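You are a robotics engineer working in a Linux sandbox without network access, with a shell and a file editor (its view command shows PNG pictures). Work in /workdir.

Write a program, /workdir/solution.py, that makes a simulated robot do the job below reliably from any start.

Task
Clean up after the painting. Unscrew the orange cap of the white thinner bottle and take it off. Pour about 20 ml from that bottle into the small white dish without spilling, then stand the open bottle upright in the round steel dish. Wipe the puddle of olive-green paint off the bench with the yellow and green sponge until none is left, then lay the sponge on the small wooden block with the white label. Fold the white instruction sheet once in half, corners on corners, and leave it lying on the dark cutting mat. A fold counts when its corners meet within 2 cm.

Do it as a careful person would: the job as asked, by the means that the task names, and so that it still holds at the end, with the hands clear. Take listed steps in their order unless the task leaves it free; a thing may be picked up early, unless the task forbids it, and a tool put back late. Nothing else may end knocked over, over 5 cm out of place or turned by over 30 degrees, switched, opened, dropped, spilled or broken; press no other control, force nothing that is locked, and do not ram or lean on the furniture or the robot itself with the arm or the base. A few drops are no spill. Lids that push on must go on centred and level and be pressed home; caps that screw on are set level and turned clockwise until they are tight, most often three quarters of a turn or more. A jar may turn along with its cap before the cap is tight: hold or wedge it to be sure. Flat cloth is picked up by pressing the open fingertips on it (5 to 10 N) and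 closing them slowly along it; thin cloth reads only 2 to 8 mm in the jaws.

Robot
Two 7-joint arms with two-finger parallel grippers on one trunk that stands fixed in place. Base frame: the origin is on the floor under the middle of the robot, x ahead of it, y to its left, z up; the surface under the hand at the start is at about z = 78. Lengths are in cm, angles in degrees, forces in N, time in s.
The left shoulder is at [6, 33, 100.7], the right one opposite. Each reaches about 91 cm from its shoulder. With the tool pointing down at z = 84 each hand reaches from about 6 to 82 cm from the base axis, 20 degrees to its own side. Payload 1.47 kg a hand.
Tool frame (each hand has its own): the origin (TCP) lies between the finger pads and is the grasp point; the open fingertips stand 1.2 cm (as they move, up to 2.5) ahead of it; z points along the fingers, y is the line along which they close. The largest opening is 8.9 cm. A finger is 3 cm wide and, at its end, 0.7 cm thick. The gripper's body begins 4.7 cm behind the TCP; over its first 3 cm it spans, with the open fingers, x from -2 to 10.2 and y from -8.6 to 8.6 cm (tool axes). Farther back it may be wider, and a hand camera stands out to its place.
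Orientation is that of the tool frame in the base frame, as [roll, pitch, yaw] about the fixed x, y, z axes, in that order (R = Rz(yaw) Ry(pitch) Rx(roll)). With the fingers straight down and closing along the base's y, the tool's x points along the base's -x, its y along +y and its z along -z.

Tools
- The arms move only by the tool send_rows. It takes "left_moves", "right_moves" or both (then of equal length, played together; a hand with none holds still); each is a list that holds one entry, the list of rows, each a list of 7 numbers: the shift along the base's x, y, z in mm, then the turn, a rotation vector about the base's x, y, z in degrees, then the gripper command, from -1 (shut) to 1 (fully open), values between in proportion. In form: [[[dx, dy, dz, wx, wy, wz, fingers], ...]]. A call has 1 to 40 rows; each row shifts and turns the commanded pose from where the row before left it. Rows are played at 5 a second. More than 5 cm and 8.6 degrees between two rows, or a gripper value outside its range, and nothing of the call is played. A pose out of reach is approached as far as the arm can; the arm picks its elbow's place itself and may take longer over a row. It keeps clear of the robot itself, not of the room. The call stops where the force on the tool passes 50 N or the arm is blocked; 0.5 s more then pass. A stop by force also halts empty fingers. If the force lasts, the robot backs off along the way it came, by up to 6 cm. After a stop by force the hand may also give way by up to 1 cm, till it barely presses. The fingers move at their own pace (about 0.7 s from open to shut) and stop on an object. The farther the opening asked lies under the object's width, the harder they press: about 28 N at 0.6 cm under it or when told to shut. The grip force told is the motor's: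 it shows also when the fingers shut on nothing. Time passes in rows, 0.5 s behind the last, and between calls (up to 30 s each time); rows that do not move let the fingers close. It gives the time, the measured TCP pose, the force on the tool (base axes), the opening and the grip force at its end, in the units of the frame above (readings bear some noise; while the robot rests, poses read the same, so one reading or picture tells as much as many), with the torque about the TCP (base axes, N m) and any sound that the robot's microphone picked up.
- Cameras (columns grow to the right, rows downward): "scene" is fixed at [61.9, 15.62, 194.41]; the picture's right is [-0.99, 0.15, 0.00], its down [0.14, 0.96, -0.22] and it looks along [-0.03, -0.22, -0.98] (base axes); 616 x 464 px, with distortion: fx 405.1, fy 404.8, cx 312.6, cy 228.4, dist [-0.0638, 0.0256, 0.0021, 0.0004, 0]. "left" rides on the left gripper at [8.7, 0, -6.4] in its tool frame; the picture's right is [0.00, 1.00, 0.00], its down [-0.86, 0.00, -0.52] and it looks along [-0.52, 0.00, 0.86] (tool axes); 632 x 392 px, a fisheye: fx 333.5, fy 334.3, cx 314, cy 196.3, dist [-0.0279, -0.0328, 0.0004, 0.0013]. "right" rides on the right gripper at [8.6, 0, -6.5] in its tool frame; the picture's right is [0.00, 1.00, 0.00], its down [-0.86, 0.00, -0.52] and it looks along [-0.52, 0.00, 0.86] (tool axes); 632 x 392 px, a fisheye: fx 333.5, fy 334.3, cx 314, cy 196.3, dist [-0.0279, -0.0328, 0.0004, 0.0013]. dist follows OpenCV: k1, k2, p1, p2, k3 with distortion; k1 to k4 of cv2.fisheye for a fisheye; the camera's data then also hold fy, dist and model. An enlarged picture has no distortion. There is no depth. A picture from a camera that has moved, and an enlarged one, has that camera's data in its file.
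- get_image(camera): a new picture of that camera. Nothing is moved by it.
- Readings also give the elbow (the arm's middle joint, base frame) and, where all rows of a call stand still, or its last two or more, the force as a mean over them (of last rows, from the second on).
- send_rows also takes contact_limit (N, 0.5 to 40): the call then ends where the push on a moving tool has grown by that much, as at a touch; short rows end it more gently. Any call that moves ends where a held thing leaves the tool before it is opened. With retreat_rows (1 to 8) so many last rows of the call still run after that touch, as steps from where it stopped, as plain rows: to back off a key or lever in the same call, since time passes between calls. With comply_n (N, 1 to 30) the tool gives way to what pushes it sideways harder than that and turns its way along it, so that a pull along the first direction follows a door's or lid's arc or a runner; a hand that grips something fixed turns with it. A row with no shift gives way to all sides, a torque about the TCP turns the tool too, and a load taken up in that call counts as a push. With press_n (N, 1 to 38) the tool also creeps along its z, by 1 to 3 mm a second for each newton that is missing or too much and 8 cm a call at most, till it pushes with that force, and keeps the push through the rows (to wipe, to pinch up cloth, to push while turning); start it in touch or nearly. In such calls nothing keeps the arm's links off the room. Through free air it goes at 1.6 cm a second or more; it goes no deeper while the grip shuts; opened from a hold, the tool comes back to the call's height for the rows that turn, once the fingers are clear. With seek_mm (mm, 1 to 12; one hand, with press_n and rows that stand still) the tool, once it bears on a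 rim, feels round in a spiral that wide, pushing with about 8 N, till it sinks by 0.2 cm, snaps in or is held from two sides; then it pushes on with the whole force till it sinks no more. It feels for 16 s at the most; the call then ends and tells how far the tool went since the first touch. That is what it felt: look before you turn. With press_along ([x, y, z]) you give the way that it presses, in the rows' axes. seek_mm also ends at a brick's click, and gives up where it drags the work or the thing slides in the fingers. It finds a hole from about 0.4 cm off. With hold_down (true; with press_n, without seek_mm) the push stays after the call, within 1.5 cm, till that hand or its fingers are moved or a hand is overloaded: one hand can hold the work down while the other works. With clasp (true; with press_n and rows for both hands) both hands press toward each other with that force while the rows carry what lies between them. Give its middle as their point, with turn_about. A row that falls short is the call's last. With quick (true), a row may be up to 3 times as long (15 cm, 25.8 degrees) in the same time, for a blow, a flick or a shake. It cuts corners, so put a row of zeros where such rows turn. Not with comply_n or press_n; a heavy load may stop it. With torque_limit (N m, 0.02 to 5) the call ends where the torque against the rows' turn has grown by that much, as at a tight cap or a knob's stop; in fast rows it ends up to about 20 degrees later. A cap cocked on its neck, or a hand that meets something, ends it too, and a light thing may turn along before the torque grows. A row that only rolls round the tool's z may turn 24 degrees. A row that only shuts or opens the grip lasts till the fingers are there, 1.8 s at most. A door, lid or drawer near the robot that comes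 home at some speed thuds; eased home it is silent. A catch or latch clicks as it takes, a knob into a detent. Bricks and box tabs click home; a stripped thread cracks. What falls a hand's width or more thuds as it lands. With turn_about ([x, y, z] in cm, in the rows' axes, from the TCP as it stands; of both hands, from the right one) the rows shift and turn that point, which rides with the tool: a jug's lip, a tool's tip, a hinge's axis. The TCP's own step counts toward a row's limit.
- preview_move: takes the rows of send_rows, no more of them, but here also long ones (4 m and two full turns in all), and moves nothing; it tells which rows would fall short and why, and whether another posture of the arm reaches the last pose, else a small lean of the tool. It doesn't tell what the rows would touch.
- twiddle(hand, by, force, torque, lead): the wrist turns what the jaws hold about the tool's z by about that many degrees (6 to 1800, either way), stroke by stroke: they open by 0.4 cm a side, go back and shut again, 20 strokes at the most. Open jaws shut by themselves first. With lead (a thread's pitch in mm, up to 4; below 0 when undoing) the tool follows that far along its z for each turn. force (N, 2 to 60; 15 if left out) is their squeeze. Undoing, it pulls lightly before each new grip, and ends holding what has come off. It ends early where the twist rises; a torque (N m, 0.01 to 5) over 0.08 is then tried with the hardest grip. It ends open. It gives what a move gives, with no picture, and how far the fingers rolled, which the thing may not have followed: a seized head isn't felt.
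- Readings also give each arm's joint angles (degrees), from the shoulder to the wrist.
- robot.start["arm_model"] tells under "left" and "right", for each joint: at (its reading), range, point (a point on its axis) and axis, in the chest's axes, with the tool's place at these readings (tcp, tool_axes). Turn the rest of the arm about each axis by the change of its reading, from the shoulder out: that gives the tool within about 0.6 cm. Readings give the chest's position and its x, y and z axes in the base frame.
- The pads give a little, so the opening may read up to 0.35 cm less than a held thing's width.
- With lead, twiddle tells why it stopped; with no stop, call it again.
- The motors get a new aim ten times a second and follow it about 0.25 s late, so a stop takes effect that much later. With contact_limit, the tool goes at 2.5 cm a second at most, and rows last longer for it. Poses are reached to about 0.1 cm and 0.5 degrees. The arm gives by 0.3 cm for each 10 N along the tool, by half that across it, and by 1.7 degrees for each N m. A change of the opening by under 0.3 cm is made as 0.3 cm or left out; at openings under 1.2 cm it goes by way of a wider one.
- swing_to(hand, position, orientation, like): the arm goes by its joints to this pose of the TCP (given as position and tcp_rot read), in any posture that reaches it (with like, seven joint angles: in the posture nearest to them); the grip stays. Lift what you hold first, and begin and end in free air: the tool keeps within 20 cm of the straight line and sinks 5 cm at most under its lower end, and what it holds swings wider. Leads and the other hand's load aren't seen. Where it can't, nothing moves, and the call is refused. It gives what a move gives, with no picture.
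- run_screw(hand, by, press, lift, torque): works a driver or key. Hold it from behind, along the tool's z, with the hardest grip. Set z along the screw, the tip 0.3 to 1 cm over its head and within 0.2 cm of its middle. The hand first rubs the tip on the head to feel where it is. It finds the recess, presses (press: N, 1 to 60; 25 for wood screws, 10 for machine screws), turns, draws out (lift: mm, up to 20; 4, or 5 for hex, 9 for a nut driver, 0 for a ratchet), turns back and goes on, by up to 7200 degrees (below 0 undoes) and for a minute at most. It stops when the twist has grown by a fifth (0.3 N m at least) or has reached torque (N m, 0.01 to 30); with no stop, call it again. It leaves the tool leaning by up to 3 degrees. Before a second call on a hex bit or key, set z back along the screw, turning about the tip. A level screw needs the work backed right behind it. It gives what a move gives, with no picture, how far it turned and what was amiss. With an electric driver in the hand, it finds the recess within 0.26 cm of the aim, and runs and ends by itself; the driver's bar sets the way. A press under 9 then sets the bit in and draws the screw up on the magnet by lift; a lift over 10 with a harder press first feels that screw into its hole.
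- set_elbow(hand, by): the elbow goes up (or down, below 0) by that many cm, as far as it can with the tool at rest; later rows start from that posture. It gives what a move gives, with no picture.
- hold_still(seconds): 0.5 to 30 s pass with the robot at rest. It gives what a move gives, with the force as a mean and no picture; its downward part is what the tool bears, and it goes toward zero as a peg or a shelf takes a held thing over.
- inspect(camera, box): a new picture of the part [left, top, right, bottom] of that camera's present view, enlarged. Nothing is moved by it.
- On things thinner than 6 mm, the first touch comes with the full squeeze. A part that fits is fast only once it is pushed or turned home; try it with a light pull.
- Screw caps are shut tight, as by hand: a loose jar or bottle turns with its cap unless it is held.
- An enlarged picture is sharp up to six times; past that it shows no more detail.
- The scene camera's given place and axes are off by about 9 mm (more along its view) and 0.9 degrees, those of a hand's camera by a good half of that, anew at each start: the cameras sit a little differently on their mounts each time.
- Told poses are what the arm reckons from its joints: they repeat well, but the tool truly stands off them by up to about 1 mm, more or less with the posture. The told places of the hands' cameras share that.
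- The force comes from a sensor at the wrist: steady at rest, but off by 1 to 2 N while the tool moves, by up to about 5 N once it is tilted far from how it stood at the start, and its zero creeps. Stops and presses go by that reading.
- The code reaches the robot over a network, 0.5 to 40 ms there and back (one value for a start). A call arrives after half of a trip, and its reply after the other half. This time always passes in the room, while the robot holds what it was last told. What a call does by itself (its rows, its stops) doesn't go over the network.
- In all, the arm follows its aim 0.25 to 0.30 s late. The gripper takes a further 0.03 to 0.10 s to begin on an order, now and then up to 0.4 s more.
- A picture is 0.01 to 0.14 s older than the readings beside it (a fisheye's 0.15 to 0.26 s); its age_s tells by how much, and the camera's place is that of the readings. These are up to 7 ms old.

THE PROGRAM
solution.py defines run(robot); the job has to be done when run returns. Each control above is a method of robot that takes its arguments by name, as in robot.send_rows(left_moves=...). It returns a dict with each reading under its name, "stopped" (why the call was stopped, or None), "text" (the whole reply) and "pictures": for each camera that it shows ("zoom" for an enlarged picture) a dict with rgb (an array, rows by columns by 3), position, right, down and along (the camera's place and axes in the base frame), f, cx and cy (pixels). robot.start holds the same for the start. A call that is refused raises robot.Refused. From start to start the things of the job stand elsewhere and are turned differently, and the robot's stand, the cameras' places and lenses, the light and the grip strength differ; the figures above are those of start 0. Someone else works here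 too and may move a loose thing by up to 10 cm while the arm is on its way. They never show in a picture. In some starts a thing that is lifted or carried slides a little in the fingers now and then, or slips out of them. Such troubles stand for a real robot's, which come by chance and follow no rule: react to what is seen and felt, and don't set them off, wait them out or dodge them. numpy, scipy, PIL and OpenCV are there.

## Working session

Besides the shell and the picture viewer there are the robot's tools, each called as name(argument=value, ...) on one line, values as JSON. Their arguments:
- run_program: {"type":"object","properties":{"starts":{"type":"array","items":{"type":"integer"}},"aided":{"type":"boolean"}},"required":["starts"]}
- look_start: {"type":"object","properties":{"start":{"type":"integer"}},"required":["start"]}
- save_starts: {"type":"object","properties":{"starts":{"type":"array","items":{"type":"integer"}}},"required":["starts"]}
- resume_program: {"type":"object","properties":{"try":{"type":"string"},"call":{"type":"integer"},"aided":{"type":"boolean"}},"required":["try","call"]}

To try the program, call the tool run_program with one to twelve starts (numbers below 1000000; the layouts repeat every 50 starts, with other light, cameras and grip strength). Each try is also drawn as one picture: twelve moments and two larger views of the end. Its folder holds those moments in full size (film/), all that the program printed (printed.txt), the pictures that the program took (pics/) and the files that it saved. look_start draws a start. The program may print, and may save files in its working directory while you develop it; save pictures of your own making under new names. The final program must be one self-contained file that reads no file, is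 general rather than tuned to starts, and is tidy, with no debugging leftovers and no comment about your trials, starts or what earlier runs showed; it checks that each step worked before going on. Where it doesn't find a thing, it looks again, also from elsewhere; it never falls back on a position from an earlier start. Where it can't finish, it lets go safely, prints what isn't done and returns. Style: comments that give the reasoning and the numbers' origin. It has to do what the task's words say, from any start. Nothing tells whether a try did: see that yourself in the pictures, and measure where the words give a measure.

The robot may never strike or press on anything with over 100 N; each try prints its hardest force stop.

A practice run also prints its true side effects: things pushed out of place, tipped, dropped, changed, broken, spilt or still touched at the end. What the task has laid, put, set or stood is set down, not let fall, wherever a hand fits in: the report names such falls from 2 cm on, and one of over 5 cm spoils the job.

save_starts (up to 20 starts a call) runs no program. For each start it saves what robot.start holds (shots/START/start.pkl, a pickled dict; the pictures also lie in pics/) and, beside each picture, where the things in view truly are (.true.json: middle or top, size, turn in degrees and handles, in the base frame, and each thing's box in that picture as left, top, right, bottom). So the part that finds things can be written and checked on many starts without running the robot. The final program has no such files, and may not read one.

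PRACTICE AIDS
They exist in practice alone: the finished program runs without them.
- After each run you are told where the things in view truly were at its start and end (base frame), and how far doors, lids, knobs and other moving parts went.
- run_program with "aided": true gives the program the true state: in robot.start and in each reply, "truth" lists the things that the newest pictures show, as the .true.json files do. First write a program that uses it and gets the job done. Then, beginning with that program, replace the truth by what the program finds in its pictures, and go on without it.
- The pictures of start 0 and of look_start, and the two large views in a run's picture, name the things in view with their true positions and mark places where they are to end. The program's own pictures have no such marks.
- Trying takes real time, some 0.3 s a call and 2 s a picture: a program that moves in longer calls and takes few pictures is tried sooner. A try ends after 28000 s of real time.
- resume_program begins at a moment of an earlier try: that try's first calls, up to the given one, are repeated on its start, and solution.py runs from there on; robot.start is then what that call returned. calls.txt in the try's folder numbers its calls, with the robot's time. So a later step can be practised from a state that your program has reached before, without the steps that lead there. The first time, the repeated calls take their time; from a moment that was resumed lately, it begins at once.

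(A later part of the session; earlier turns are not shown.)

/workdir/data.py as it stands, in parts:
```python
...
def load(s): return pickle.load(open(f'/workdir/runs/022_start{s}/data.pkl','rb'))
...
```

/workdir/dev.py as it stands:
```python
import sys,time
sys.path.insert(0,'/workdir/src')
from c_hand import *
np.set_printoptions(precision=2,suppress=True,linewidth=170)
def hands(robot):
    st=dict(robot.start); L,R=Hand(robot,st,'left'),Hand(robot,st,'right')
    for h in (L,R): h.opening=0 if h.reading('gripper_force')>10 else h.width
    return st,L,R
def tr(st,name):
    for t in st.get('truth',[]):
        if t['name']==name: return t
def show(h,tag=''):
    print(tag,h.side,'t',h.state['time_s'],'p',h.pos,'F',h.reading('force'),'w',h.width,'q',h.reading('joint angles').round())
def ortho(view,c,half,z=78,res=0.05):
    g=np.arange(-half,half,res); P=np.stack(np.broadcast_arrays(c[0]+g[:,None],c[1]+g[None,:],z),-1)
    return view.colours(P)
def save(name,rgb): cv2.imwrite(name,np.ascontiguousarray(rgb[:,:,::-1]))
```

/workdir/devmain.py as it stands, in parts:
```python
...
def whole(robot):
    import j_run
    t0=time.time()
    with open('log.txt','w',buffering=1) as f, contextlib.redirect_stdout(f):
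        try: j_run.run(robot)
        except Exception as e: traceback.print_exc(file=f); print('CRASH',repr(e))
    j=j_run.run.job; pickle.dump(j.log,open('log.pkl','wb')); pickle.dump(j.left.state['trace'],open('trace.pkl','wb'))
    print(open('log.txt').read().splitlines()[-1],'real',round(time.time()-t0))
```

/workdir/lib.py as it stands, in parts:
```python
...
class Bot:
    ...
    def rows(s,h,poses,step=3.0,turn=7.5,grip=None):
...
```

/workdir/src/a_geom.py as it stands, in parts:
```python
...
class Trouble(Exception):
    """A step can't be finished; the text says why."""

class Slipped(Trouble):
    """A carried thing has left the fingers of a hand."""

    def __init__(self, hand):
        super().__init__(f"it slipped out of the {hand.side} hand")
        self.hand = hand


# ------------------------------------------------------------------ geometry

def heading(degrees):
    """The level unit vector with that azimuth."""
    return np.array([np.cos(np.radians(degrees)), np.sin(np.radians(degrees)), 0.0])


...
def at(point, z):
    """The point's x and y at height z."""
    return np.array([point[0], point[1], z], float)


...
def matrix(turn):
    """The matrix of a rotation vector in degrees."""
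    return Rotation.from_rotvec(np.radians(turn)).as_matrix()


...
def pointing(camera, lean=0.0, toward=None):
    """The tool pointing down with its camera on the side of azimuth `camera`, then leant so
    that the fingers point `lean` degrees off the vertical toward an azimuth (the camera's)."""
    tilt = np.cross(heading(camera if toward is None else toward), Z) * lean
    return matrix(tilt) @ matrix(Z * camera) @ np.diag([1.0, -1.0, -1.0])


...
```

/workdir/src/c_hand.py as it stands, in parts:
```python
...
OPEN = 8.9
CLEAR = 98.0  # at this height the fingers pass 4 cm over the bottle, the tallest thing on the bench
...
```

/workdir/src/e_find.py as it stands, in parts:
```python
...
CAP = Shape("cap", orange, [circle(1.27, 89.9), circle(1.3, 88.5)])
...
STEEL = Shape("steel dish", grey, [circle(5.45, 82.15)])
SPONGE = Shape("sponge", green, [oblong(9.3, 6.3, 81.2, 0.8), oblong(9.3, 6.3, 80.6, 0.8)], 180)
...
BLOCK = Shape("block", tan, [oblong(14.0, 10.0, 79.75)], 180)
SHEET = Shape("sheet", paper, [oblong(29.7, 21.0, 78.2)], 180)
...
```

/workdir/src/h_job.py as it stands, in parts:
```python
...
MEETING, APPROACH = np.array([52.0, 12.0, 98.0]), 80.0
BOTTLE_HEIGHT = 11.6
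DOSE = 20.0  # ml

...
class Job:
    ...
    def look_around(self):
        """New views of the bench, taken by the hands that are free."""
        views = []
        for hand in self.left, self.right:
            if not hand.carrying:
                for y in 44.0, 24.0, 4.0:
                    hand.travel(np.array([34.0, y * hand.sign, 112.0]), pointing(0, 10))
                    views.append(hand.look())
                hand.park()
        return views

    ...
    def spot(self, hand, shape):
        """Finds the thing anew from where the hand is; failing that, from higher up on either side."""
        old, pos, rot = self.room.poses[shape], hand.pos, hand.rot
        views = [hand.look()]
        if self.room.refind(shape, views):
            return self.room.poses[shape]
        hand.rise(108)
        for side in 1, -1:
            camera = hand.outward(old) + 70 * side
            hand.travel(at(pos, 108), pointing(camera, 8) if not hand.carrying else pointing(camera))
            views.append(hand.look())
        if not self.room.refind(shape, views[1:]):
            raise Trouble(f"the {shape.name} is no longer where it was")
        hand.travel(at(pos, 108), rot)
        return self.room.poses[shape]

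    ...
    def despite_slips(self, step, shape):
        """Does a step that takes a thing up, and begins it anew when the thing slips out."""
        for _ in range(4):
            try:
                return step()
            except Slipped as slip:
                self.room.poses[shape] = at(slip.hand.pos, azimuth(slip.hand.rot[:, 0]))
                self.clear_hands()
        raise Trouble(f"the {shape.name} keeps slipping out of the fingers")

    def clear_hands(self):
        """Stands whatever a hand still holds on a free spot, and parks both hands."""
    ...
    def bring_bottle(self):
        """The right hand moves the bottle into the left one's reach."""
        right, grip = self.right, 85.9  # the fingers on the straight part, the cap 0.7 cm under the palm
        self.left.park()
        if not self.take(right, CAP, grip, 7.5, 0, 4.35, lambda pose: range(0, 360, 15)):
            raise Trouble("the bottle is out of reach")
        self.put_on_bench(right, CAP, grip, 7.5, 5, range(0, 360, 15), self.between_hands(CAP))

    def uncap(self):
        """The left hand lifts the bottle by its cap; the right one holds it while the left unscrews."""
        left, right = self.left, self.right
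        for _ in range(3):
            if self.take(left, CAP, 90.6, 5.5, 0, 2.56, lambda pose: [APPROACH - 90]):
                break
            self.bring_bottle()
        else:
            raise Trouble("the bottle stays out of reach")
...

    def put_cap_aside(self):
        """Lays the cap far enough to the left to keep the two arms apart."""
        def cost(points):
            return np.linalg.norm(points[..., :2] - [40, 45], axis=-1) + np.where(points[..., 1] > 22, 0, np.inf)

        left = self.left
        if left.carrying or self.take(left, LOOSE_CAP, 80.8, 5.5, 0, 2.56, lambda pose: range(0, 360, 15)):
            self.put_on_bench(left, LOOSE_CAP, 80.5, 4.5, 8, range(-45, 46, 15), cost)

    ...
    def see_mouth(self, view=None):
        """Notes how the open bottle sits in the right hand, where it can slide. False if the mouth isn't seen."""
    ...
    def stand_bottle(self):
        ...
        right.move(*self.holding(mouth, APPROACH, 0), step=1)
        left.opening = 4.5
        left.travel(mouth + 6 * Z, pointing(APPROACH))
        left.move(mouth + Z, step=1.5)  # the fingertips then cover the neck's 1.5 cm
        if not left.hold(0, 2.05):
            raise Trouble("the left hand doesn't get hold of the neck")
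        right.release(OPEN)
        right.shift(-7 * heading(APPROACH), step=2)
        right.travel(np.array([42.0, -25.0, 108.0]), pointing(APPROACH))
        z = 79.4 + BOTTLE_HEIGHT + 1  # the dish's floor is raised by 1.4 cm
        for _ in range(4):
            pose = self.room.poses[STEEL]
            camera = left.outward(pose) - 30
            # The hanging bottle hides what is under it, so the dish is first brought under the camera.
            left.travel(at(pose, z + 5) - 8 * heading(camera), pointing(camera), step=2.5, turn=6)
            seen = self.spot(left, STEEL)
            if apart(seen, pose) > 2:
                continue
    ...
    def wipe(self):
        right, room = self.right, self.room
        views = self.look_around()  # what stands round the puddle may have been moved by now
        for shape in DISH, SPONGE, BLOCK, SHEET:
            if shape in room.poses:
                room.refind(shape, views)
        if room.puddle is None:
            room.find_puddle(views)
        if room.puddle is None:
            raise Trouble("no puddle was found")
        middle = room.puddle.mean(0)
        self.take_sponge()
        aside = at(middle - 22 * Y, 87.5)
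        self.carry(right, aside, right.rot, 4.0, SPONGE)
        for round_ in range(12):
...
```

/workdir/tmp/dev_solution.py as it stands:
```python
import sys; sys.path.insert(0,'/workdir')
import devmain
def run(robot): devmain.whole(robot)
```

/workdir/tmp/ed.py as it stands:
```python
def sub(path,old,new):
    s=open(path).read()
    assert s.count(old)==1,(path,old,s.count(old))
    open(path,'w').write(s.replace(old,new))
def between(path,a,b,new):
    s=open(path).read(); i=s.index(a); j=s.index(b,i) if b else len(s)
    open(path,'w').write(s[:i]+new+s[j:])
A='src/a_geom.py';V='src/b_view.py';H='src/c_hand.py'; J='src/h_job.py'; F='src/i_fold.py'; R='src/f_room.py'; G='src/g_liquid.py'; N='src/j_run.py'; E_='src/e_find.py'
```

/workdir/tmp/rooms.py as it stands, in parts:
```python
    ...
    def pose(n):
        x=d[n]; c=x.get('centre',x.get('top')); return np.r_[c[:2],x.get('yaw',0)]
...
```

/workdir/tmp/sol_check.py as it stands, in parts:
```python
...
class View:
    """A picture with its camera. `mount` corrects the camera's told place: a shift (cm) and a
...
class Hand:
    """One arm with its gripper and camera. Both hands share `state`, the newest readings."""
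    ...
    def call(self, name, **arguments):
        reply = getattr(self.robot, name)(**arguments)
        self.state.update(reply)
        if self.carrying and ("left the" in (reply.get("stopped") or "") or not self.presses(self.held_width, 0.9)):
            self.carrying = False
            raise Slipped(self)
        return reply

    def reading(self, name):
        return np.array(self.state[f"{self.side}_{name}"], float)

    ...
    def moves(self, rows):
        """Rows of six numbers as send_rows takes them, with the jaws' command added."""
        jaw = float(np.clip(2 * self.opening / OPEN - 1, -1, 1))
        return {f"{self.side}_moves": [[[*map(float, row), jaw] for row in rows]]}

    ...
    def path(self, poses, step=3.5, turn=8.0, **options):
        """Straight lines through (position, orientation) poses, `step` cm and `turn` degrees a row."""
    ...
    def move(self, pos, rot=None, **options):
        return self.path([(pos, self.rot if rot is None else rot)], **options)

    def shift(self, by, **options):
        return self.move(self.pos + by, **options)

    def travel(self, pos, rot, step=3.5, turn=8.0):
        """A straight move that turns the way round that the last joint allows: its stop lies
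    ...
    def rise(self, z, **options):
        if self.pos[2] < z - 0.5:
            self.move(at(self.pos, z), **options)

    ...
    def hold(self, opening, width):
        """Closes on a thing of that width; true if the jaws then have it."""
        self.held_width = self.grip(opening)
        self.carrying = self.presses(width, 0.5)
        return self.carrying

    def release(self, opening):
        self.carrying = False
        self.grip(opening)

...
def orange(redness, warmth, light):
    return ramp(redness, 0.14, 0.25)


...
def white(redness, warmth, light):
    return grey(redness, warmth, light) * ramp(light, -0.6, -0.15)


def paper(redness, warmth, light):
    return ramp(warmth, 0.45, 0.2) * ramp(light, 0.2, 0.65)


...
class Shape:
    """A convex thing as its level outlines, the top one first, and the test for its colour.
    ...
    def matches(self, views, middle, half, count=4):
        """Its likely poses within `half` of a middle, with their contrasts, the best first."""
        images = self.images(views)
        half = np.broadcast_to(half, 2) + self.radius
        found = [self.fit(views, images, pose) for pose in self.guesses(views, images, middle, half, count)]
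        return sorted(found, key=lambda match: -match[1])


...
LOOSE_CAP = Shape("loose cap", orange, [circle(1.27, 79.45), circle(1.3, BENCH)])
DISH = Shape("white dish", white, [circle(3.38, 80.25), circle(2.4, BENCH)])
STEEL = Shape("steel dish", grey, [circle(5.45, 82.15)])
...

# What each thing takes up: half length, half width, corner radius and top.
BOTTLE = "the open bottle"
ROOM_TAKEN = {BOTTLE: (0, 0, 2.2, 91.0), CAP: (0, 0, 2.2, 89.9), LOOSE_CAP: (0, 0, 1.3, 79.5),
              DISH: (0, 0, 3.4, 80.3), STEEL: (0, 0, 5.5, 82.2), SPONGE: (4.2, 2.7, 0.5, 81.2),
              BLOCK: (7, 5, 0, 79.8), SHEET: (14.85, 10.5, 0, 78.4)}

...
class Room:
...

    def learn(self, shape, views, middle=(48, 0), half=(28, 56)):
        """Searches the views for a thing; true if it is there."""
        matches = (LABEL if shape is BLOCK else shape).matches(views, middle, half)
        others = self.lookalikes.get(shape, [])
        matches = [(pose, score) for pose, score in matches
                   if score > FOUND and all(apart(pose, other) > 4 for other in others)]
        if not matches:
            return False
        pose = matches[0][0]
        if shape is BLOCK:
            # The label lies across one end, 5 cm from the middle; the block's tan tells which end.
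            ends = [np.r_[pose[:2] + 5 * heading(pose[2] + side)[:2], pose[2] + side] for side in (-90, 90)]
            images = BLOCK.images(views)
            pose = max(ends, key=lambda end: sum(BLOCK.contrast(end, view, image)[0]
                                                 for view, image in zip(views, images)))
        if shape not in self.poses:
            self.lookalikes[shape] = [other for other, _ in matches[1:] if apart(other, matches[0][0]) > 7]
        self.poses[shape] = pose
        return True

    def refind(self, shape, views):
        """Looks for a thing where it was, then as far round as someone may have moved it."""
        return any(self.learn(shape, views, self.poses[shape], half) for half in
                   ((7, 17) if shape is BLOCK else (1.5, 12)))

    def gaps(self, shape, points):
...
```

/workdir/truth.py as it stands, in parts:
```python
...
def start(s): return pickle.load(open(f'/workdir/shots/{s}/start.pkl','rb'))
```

View /workdir/tmp/m.png

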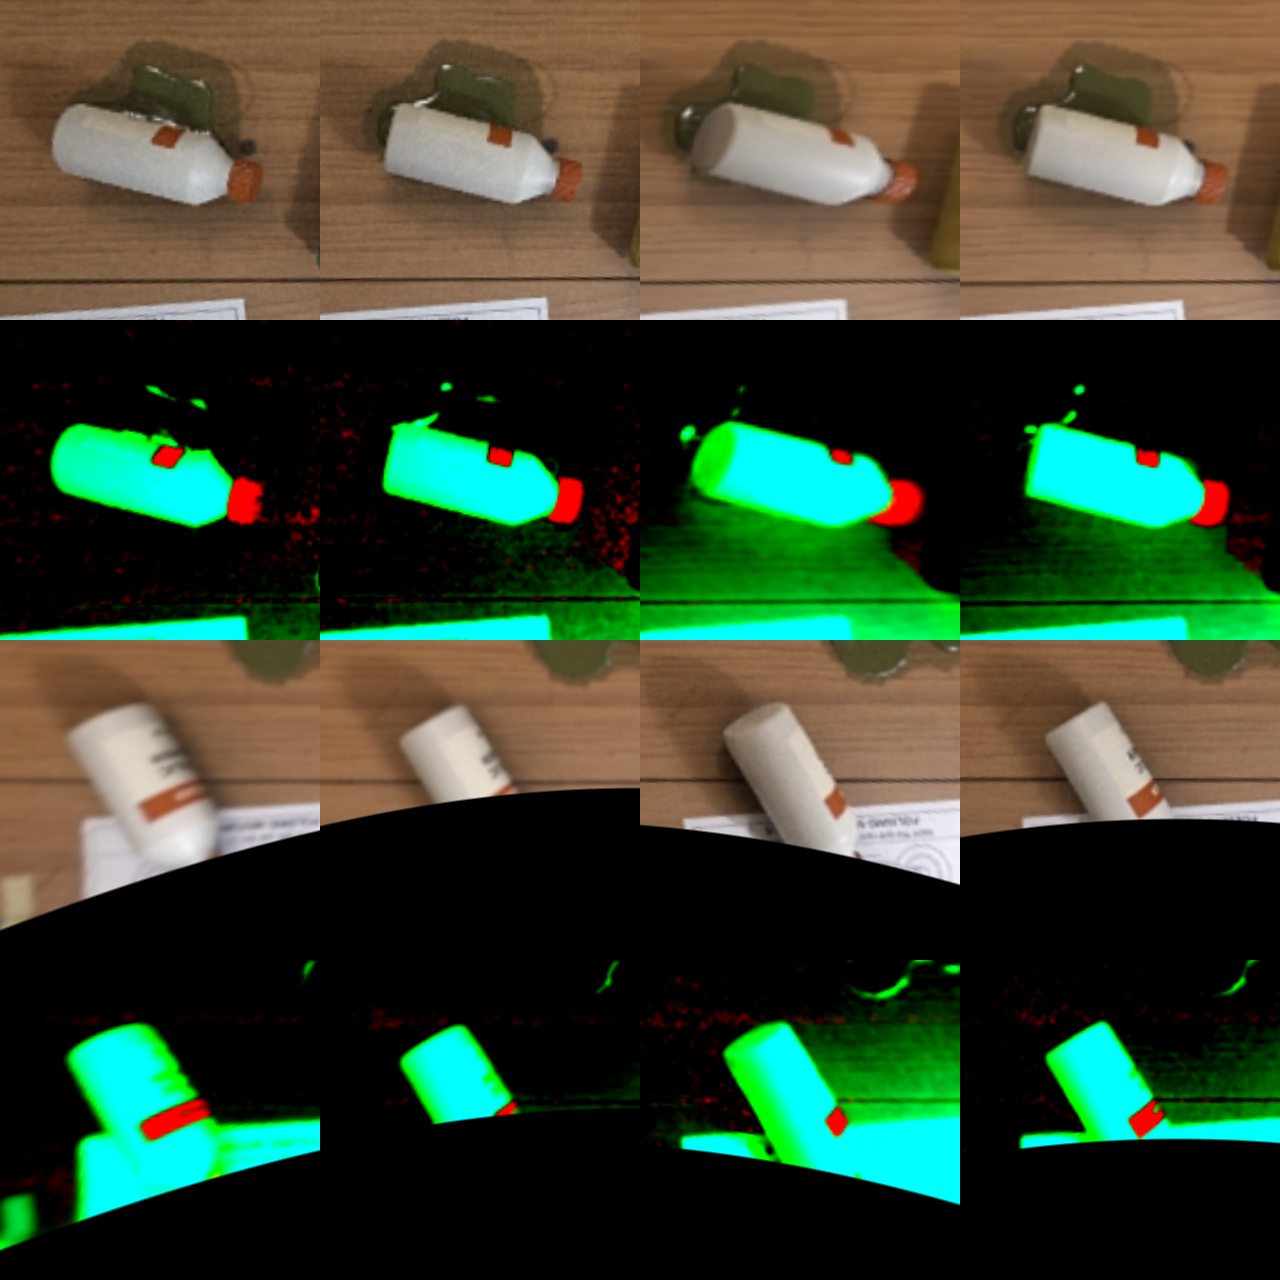

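```bash
cd /workdir; cat > tmp/e3.py <<'EOF'
import sys; sys.path.insert(0,'tmp')
from ed import *
sub(E_,'''def paper(redness''','''def white_or_orange(*tints):
    return np.maximum(white(*tints), orange(*tints))


def paper(redness''')
sub(E_,'''DISH = Shape("white dish"''','''BOTTLE_OUTLINE = np.array([[-5.5, 2.2, 0], [2.9, 2.2, 0], [6.4, 1.3, 0], [6.4, -1.3, 0], [2.9, -2.2, 0], [-5.5, -2.2, 0]])
FALLEN = Shape("fallen bottle", white_or_orange,
               [BOTTLE_OUTLINE @ matrix(X * roll) + 80.2 * Z for roll in range(0, 180, 30)], 360)
DISH = Shape("white dish"''')
sub(J,'''                    hand.travel(np.array([34.0, y * hand.sign, 112.0]), pointing(0, 10))''','''                    hand.travel(np.array([37.0, y * hand.sign, 112.0]), pointing(0, 25))''')
EOF
python tmp/e3.py; cat > tmp/ly2.py <<'EOF'
import sys,pickle,glob; sys.path.insert(0,'/workdir')
from dev import *
from i_fold import *
for d in sorted(glob.glob('runs/036_*')):
    o=pickle.load(open(f'{d}/log.pkl','rb')); print(d,o['hand'])
    vs=[View(*v) for v in o['views']]
    for s in CAP,FALLEN:
        print('  ',s.name,[(p.round(1).tolist(),round(float(c),2)) for p,c in s.matches(vs,(48,0),(28,56))])
EOF
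python tmp/ly2.py
```

```text
runs/036_start1016 [ 33.48 -10.87  99.27]
   cap [([30.4, -15.0, 0.0], 0.79), ([51.2, -42.2, 0.0], 0.24)]
   fallen bottle [([57.8, -36.5, 294.5], 0.21), ([40.8, -45.8, 294.0], 0.1), ([14.3, 33.4, 84.9], 0.0), ([13.5, 31.2, 270.0], 0.0)]
runs/036_start2001 [ 44.6   -6.42 103.24]
   cap [([50.9, -14.1, 0.0], 0.25), ([51.4, -50.9, 0.0], 0.22), ([51.6, 7.2, 0.0], 0.16), ([51.3, -45.4, 0.0], 0.1)]
   fallen bottle [([57.4, -41.0, 293.0], 0.2), ([19.3, -35.9, 304.2], 0.17), ([13.5, 31.2, 270.0], 0.0), ([14.5, 33.8, 88.0], 0.0)]
runs/036_start2019 [ 40.81   2.1  103.23]
   cap [([53.1, -47.8, 0.0], 0.15), ([53.8, -42.6, 0.0], 0.13), ([51.1, -47.8, 0.0], 0.1)]
   fallen bottle [([36.4, 7.1, 75.9], 0.57), ([13.5, -31.3, 88.0], 0.12), ([13.6, 26.1, 94.5], 0.11), ([53.1, -34.8, 312.3], 0.08)]
runs/036_start3008 [ 45.42 -10.12 108.13]
   cap [([44.3, -14.5, 0.0], 0.78), ([54.7, -38.4, 0.0], 0.15)]
   fallen bottle [([44.5, -15.5, 277.1], 0.19), ([35.2, -1.4, 74.5], 0.18), ([13.5, 31.5, 267.7], 0.14), ([13.4, -30.1, 272.5], 0.04)]
runs/036_start3036 [ 52.79  13.29 108.09]
   cap [([50.1, 9.5, 0.0], 0.8), ([51.8, -38.6, 0.0], 0.25), ([55.8, -38.7, 0.0], 0.16)]
   fallen bottle [([46.6, -15.6, 300.0], 0.14), ([27.9, -24.7, 262.6], 0.11), ([56.8, -50.0, -5.0], 0.05), ([13.5, 32.0, 270.0], 0.0)]
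```

```bash
cd /workdir; cat > tmp/e4.py <<'EOF'
import sys; sys.path.insert(0,'tmp')
from ed import *
between(J,"    def uncap(self):","    def put_cap_aside(",'''    def bottle_has_fallen(self):
        """If the bottle's place isn't known, it is looked for both standing and lying."""
        if CAP not in self.room.poses:
            views = self.look_around()
            scores = {shape: [0] + [score for _, score in shape.matches(views, *ALL_BENCH)] for shape in (CAP, FALLEN)}
            self.room.learn(max(scores, key=lambda shape: max(scores[shape])), views)
        return FALLEN in self.room.poses

    def lift_standing(self):
        """The left hand lifts the bottle by its cap, and the right one comes in level to its middle."""
        left, right = self.left, self.right
        for _ in range(3):
            if self.take(left, CAP, 90.6, 5.5, 0, 2.56, lambda pose: [APPROACH - 90]):
                break
            self.bring_bottle()
        else:
            raise Trouble("the bottle stays out of reach")
        del self.room.poses[CAP]
        left.rise(ON_CAP[2] - 6, step=2.5)
        left.travel(ON_CAP, pointing(APPROACH - 90), step=2.5)
        level, ahead = pointing(APPROACH, 90), heading(APPROACH)
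        right.opening = OPEN
        right.travel(WAITING, pointing(APPROACH, 30))
        right.travel(MEETING - 9 * ahead + 2 * Z, pointing(APPROACH, 50))
        right.travel(MEETING - 7 * ahead, level)
        right.move(MEETING, level, step=1.5)
        if not right.hold(0, 4.35):
            raise Trouble("the right hand doesn't get hold of the bottle")

    def lift_fallen(self):
        """The right hand takes the lying bottle with its camera on the cap's side, which is the
        same hold as on a standing one, rights it, and the left hand comes down on the cap."""
        left, right = self.left, self.right
        if not self.take(right, FALLEN, 80.9, 7.5, 0, 4.35, lambda pose: [pose[2]]):
            raise Trouble("the bottle has rolled out of reach")
        del self.room.poses[FALLEN]
        right.rise(CLEAR + 4, step=2.5)
        right.travel(WAITING, pointing(APPROACH, 30))
        right.travel(MEETING, pointing(APPROACH, 45), step=2.5, turn=5)
        right.travel(MEETING - 0.6 * heading(APPROACH), pointing(APPROACH, 90), turn=5)  # it sits nearer the fingertips
        left.opening = 4.5
        left.travel(ON_CAP + 5 * Z, pointing(APPROACH - 90))
        left.move(ON_CAP, step=0.5, contact_limit=4)
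        if not left.hold(0, 2.56):
            raise Trouble("the left hand doesn't get hold of the cap")

    def uncap(self):
        """The right hand holds the bottle in the air while the left one unscrews the cap."""
        left = self.left
        if self.bottle_has_fallen():
            self.lift_fallen()
        else:
            self.lift_standing()
        left.carrying = False
        for _ in range(8):
            # Short turns keep the left camera away from the right one.
            why = left.call("twiddle", hand="left", by=-150, force=30, torque=1.5, lead=-3)["stopped"] or ""
            print('  twiddle', why[:80], left.width, left.reading("force"), self.right.reading("force"))  #DEV
            if "come off" in why:
                on_neck, left.opening = left.pos, 0
                left.shift(3 * Z, step=1)
                if left.hold(0, 2.56) or self.see_mouth():
                    return
                left.release(4)  # it has slipped back on the neck
                left.move(on_neck, step=1)
        raise Trouble("the cap doesn't come off")

''')
sub(J,'''BOTTLE_HEIGHT = 11.6
''','''ON_CAP = MEETING + 7.1 * Z  # the left hand there, with the right one 5.5 cm above the bottle's bottom
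WAITING = np.array([42.0, -25.0, 108.0])  # the right hand on its way to and from there
BOTTLE_HEIGHT = 11.6
''')
sub(J,"        right.travel(np.array([42.0, -25.0, 108.0]), pointing(APPROACH))\n","        right.travel(WAITING, pointing(APPROACH))\n")
between(J,"            except Slipped as slip:","        raise Trouble(f\"the {shape.name} keeps",'''            except Slipped:
                self.room.poses.pop(shape, None)  # it may have bounced anywhere
                self.clear_hands()
''')
between(A,"class Slipped(Trouble):","# ------------------------------------------------------------------ geometry",'''class Slipped(Trouble):
    """A carried thing has left the fingers."""


''')
sub(H,"raise Slipped(self)",'raise Slipped(f"it slipped out of the {self.side} hand")')
sub(R,"    def learn(self, shape, views, middle=(48, 0), half=(28, 56)):","    def learn(self, shape, views, area=ALL_BENCH):")
sub(R,"matches(views, middle, half)\n        others","matches(views, *area)\n        others")
sub(R,"self.learn(shape, views, self.poses[shape], half)","self.learn(shape, views, (self.poses[shape], half))")
sub(R,"\n# What each thing takes up","ALL_BENCH = (48, 0), (28, 56)  # the middle and the half sides of what the hands reach\n\n# What each thing takes up")
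sub(R,"LOOSE_CAP: (0, 0, 1.3, 79.5),\n              DISH: (0, 0, 3.4, 80.3), STEEL: (0, 0, 5.5, 82.2), SPONGE: (4.2, 2.7, 0.5, 81.2),\n              BLOCK","LOOSE_CAP: (0, 0, 1.3, 79.5),\n              FALLEN: (6, 2.2, 0, 82.4), DISH: (0, 0, 3.4, 80.3), STEEL: (0, 0, 5.5, 82.2),\n              SPONGE: (4.2, 2.7, 0.5, 81.2), BLOCK")
sub(J,'''            if shape in room.poses:
                room.refind(shape, views)
''','''            room.refind(shape, views)
''')
sub(R,'''        """Looks for a thing where it was, then as far round as someone may have moved it."""
''','''        """Looks for a thing where it was, then as far round as someone may have moved it."""
        if shape not in self.poses:
            return self.learn(shape, views)
''')
EOF
python tmp/e4.py
cat > inject.py <<'EOF'
"""Development only: stages troubles, chosen by the thousands of the start number."""
import sys,os,re
from dev import *
from i_fold import *
def stack(): 
    f=sys._getframe(); out=[]
    while f: out.append(f.f_code.co_name); f=f.f_back
    return out
def install(start):
    kind=start//1000; rng=np.random.default_rng(start); done={}
    def once(key,n=1):
        done[key]=done.get(key,0)+1; return done[key]==n
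    def falsify(job,shape,lo=6,hi=10,turn=30):
        if shape in job.room.poses and once(shape.name):
            job.room.poses[shape]=job.room.poses[shape]+at(heading(rng.uniform(0,360))*rng.uniform(lo,hi),rng.uniform(-turn,turn)*bool(shape.period))
            print('  INJECT moved',shape.name,job.room.poses[shape])
    def before(cls,name,fn):
        old=getattr(cls,name)
        def new(self,*a,**k): fn(self,*a); return old(self,*a,**k)
        new.__name__=name; setattr(cls,name,new)
    if kind==2:
        before(Job,'take',lambda j,hand,shape,*a: falsify(j,shape))
        before(Job,'pour',lambda j: falsify(j,DISH))
        before(Job,'stand_bottle',lambda j: falsify(j,STEEL))
        before(Job,'lay_sponge',lambda j: falsify(j,BLOCK))
        before(Fold,'find',lambda f: falsify(f.job,SHEET,4,8,10))
    drops={3:[('left',['travel','lift_standing'],1,0.15)],
           4:[('right',['travel','bring_bottle'],1,0.5),('left',['travel','free_left_hand'],1,0.8),('right',['travel','wipe'],4,0.5),('right',['travel','lay_sponge'],1,0.7)],
           5:[('left',['travel','take_sponge'],1,0.5),('right',['move','lay_sponge'],2,0.9),('left',['shift','uncap'],1,0.9)]}.get(kind,[])
    if drops:
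        old=Hand.send
        def send(self,rows,**options):
            for i,(side,names,n,part) in enumerate(drops):
                st=stack()
                if self.side==side and (self.carrying or names[-1]=='uncap') and not options and all(x in st for x in names) and not (names[-1]=='uncap' and ('lift_standing' in st)) and once(i,n):
                    k=max(int(len(rows)*part),1); keep=self.opening
                    m=self.moves(rows[:k])[f'{side}_moves'][0][:30]
                    self.opening=OPEN if self.width>3.5 else 4.5; tail=(list(rows[k:k+2])+[np.zeros(6)]*3)[:3]
                    m+=self.moves(tail)[f'{side}_moves'][0]; self.opening=keep
                    self.state.update(self.robot.send_rows(**{f'{side}_moves':[m]}))
                    print('  INJECT drop',side,names,self.pos)
                    return old(self,[np.zeros(6)])
            return old(self,rows,**options)
        Hand.send=send
    if kind==6:  # as after sliding by some mm
        old_take=Job.take
        def take(self,hand,shape,z,*a): return old_take(self,hand,shape,z+0.7,*a)
        Job.take=take
EOF
python - <<'EOF'
import sys; sys.path.insert(0,'tmp')
from ed import *
sub('devmain.py',"    import j_run\n","    import j_run, inject\n    inject.install(int(re.search(r'start(\\d+)',os.getcwd()).group(1)))\n")
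EOF
cp tmp/dev_solution.py solution.py; python -c "
import devmain, j_run, inject
inject.install(2001); inject.install(4001)"; python tmp/ly2.py | head -3; python - <<'EOF'
import pickle
T=pickle.load(open('/workdir/tmp/alltruth.pkl','rb'))
for s in range(40): print(s,*[ (T[s][n]['centre'][:2] if n in T[s] else None) for n in ('thinner bottle','white mixing dish','steel parts dish','sponge','wooden display base')])
EOF
```

```text
runs/036_start1016 [ 33.48 -10.87  99.27]
   cap [([30.4, -15.0, 0.0], 0.79), ([51.2, -42.2, 0.0], 0.24)]
   fallen bottle [([57.8, -36.5, 294.5], 0.21), ([40.8, -45.8, 294.0], 0.1), ([14.3, 33.4, 84.9], 0.0), ([13.5, 31.2, 270.0], 0.0)]
0 [45.4, -39.7] [49.8, -29.3] [33.6, 24.0] [44.8, 37.0] [34.2, -17.6]
1 [42.9, -27.0] [32.6, -21.9] [45.3, 39.7] [30.8, 33.6] [33.2, -34.9]
2 [35.0, -14.1] [31.5, 2.5] [53.1, 35.6] [40.3, 26.0] [34.3, -33.2]
3 [42.1, -16.5] [32.4, -26.8] None [44.1, 17.4] [35.6, -43.0]
4 [46.5, -40.8] [44.9, -31.3] [42.9, 20.2] [46.4, 34.7] [41.0, -14.9]
5 [27.8, -22.7] [36.0, -1.1] [31.8, 30.0] [39.1, 43.1] [32.7, -37.3]
6 [44.9, -31.6] [47.2, -21.4] None [42.3, 16.1] [29.1, -44.6]
7 [46.7, -12.8] [34.4, -8.8] [45.3, 27.9] [27.1, 33.3] [33.9, -24.2]
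8 [42.2, -21.5] [26.6, -2.2] [43.6, 46.4] [27.2, 19.8] [40.6, -3.0]
9 [46.7, -39.6] [47.3, -19.6] [37.8, 14.2] [25.4, 32.1] [28.9, -46.2]
10 [33.5, -42.2] [35.0, -9.0] None [35.6, 10.5] [32.8, -29.8]
11 [44.8, -38.6] [52.3, -21.5] [43.0, 21.4] [45.5, 41.3] [34.5, -38.9]
12 [46.4, -40.6] [33.2, 1.7] [53.2, 31.1] [37.4, 23.2] [35.9, -17.9]
13 [43.0, -40.4] [43.8, -29.8] None [30.9, 27.0] [32.2, -28.9]
14 [35.9, -47.4] [31.5, -13.2] None [48.9, 17.9] [29.1, -32.0]
15 [47.0, -34.1] [32.2, -14.9] None [30.9, 15.4] [35.1, -28.8]
16 [26.1, -20.2] [27.1, -4.7] [46.3, 29.7] [29.8, 34.8] [35.5, -45.8]
17 [31.5, -2.2] [41.1, -11.1] None [33.4, 20.2] [38.7, -43.8]
18 [36.2, -8.7] [26.8, -1.4] [33.4, 20.3] [31.5, 37.7] [43.2, -37.8]
19 [31.9, -5.9] [28.1, -19.4] [26.0, 39.1] [39.4, 21.3] [38.0, -36.9]
20 [26.7, -17.4] [26.4, 4.2] [31.5, 45.0] [28.8, 19.9] [37.8, -35.7]
21 [38.7, -17.3] [29.1, -23.0] None [29.1, 21.4] [27.3, -41.0]
22 [28.6, -31.7] [32.4, -22.8] [46.8, 43.4] [31.8, 30.9] [39.6, -38.4]
23 [47.0, -38.7] [42.1, -4.1] [48.2, 22.0] [27.4, 36.1] [29.0, -30.9]
24 [40.1, -41.2] [45.4, -27.0] [27.6, 33.2] [42.8, 39.1] [30.6, -39.9]
25 [43.3, -33.3] [28.0, 5.6] [36.6, 36.2] [39.6, 21.6] [29.1, -27.9]
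26 [41.5, -42.8] [40.2, -24.9] None [32.6, 13.3] [28.4, -12.2]
27 [30.1, -38.4] [43.5, -31.1] None [25.1, 19.0] [32.5, -17.0]
28 [39.9, -24.5] [39.2, -7.0] None [36.4, 20.6] [27.1, -37.8]
29 [42.8, -22.9] [32.1, -8.2] [47.4, 38.4] [32.9, 33.3] [39.7, -35.3]
30 [47.1, -37.5] [41.4, -11.1] None [44.5, 13.7] [28.8, -32.6]
31 [44.8, -22.9] [34.8, -14.0] [43.5, 43.3] [27.8, 34.4] [33.7, -43.3]
32 [44.5, -38.6] [53.2, -34.6] None [35.9, 12.5] [35.5, -23.1]
33 [51.6, -49.4] [46.0, -11.6] None [36.1, 20.4] [34.2, -47.9]
34 [35.6, -38.9] [40.0, -9.9] [43.6, 32.2] [23.7, 20.2] [24.3, -7.0]
35 [45.2, 0.2] [31.6, -1.2] [38.2, 48.9] [40.8, 31.3] [28.0, -27.8]
36 [46.7, 3.1] [26.5, -25.4] [39.3, 23.8] [38.3, 41.2] [41.5, -18.3]
37 [47.8, -27.9] [28.9, -4.2] [28.1, 36.7] [47.8, 36.7] [34.4, -28.1]
38 [47.8, -27.1] [41.6, -8.6] [48.5, 37.9] [27.3, 26.0] [32.7, -38.8]
39 [42.6, -30.7] [30.8, -7.9] [43.3, 39.7] [28.8, 27.6] [27.1, -37.1]
```

```bash
cd /workdir; sed -i 's/^    kind=start\/\/1000; /    Fold.note=lambda *a: None\n    kind=start\/\/1000; /' inject.py; python -c "
import devmain, j_run, inject
inject.install(2001)"
```

```text
(no output)
```

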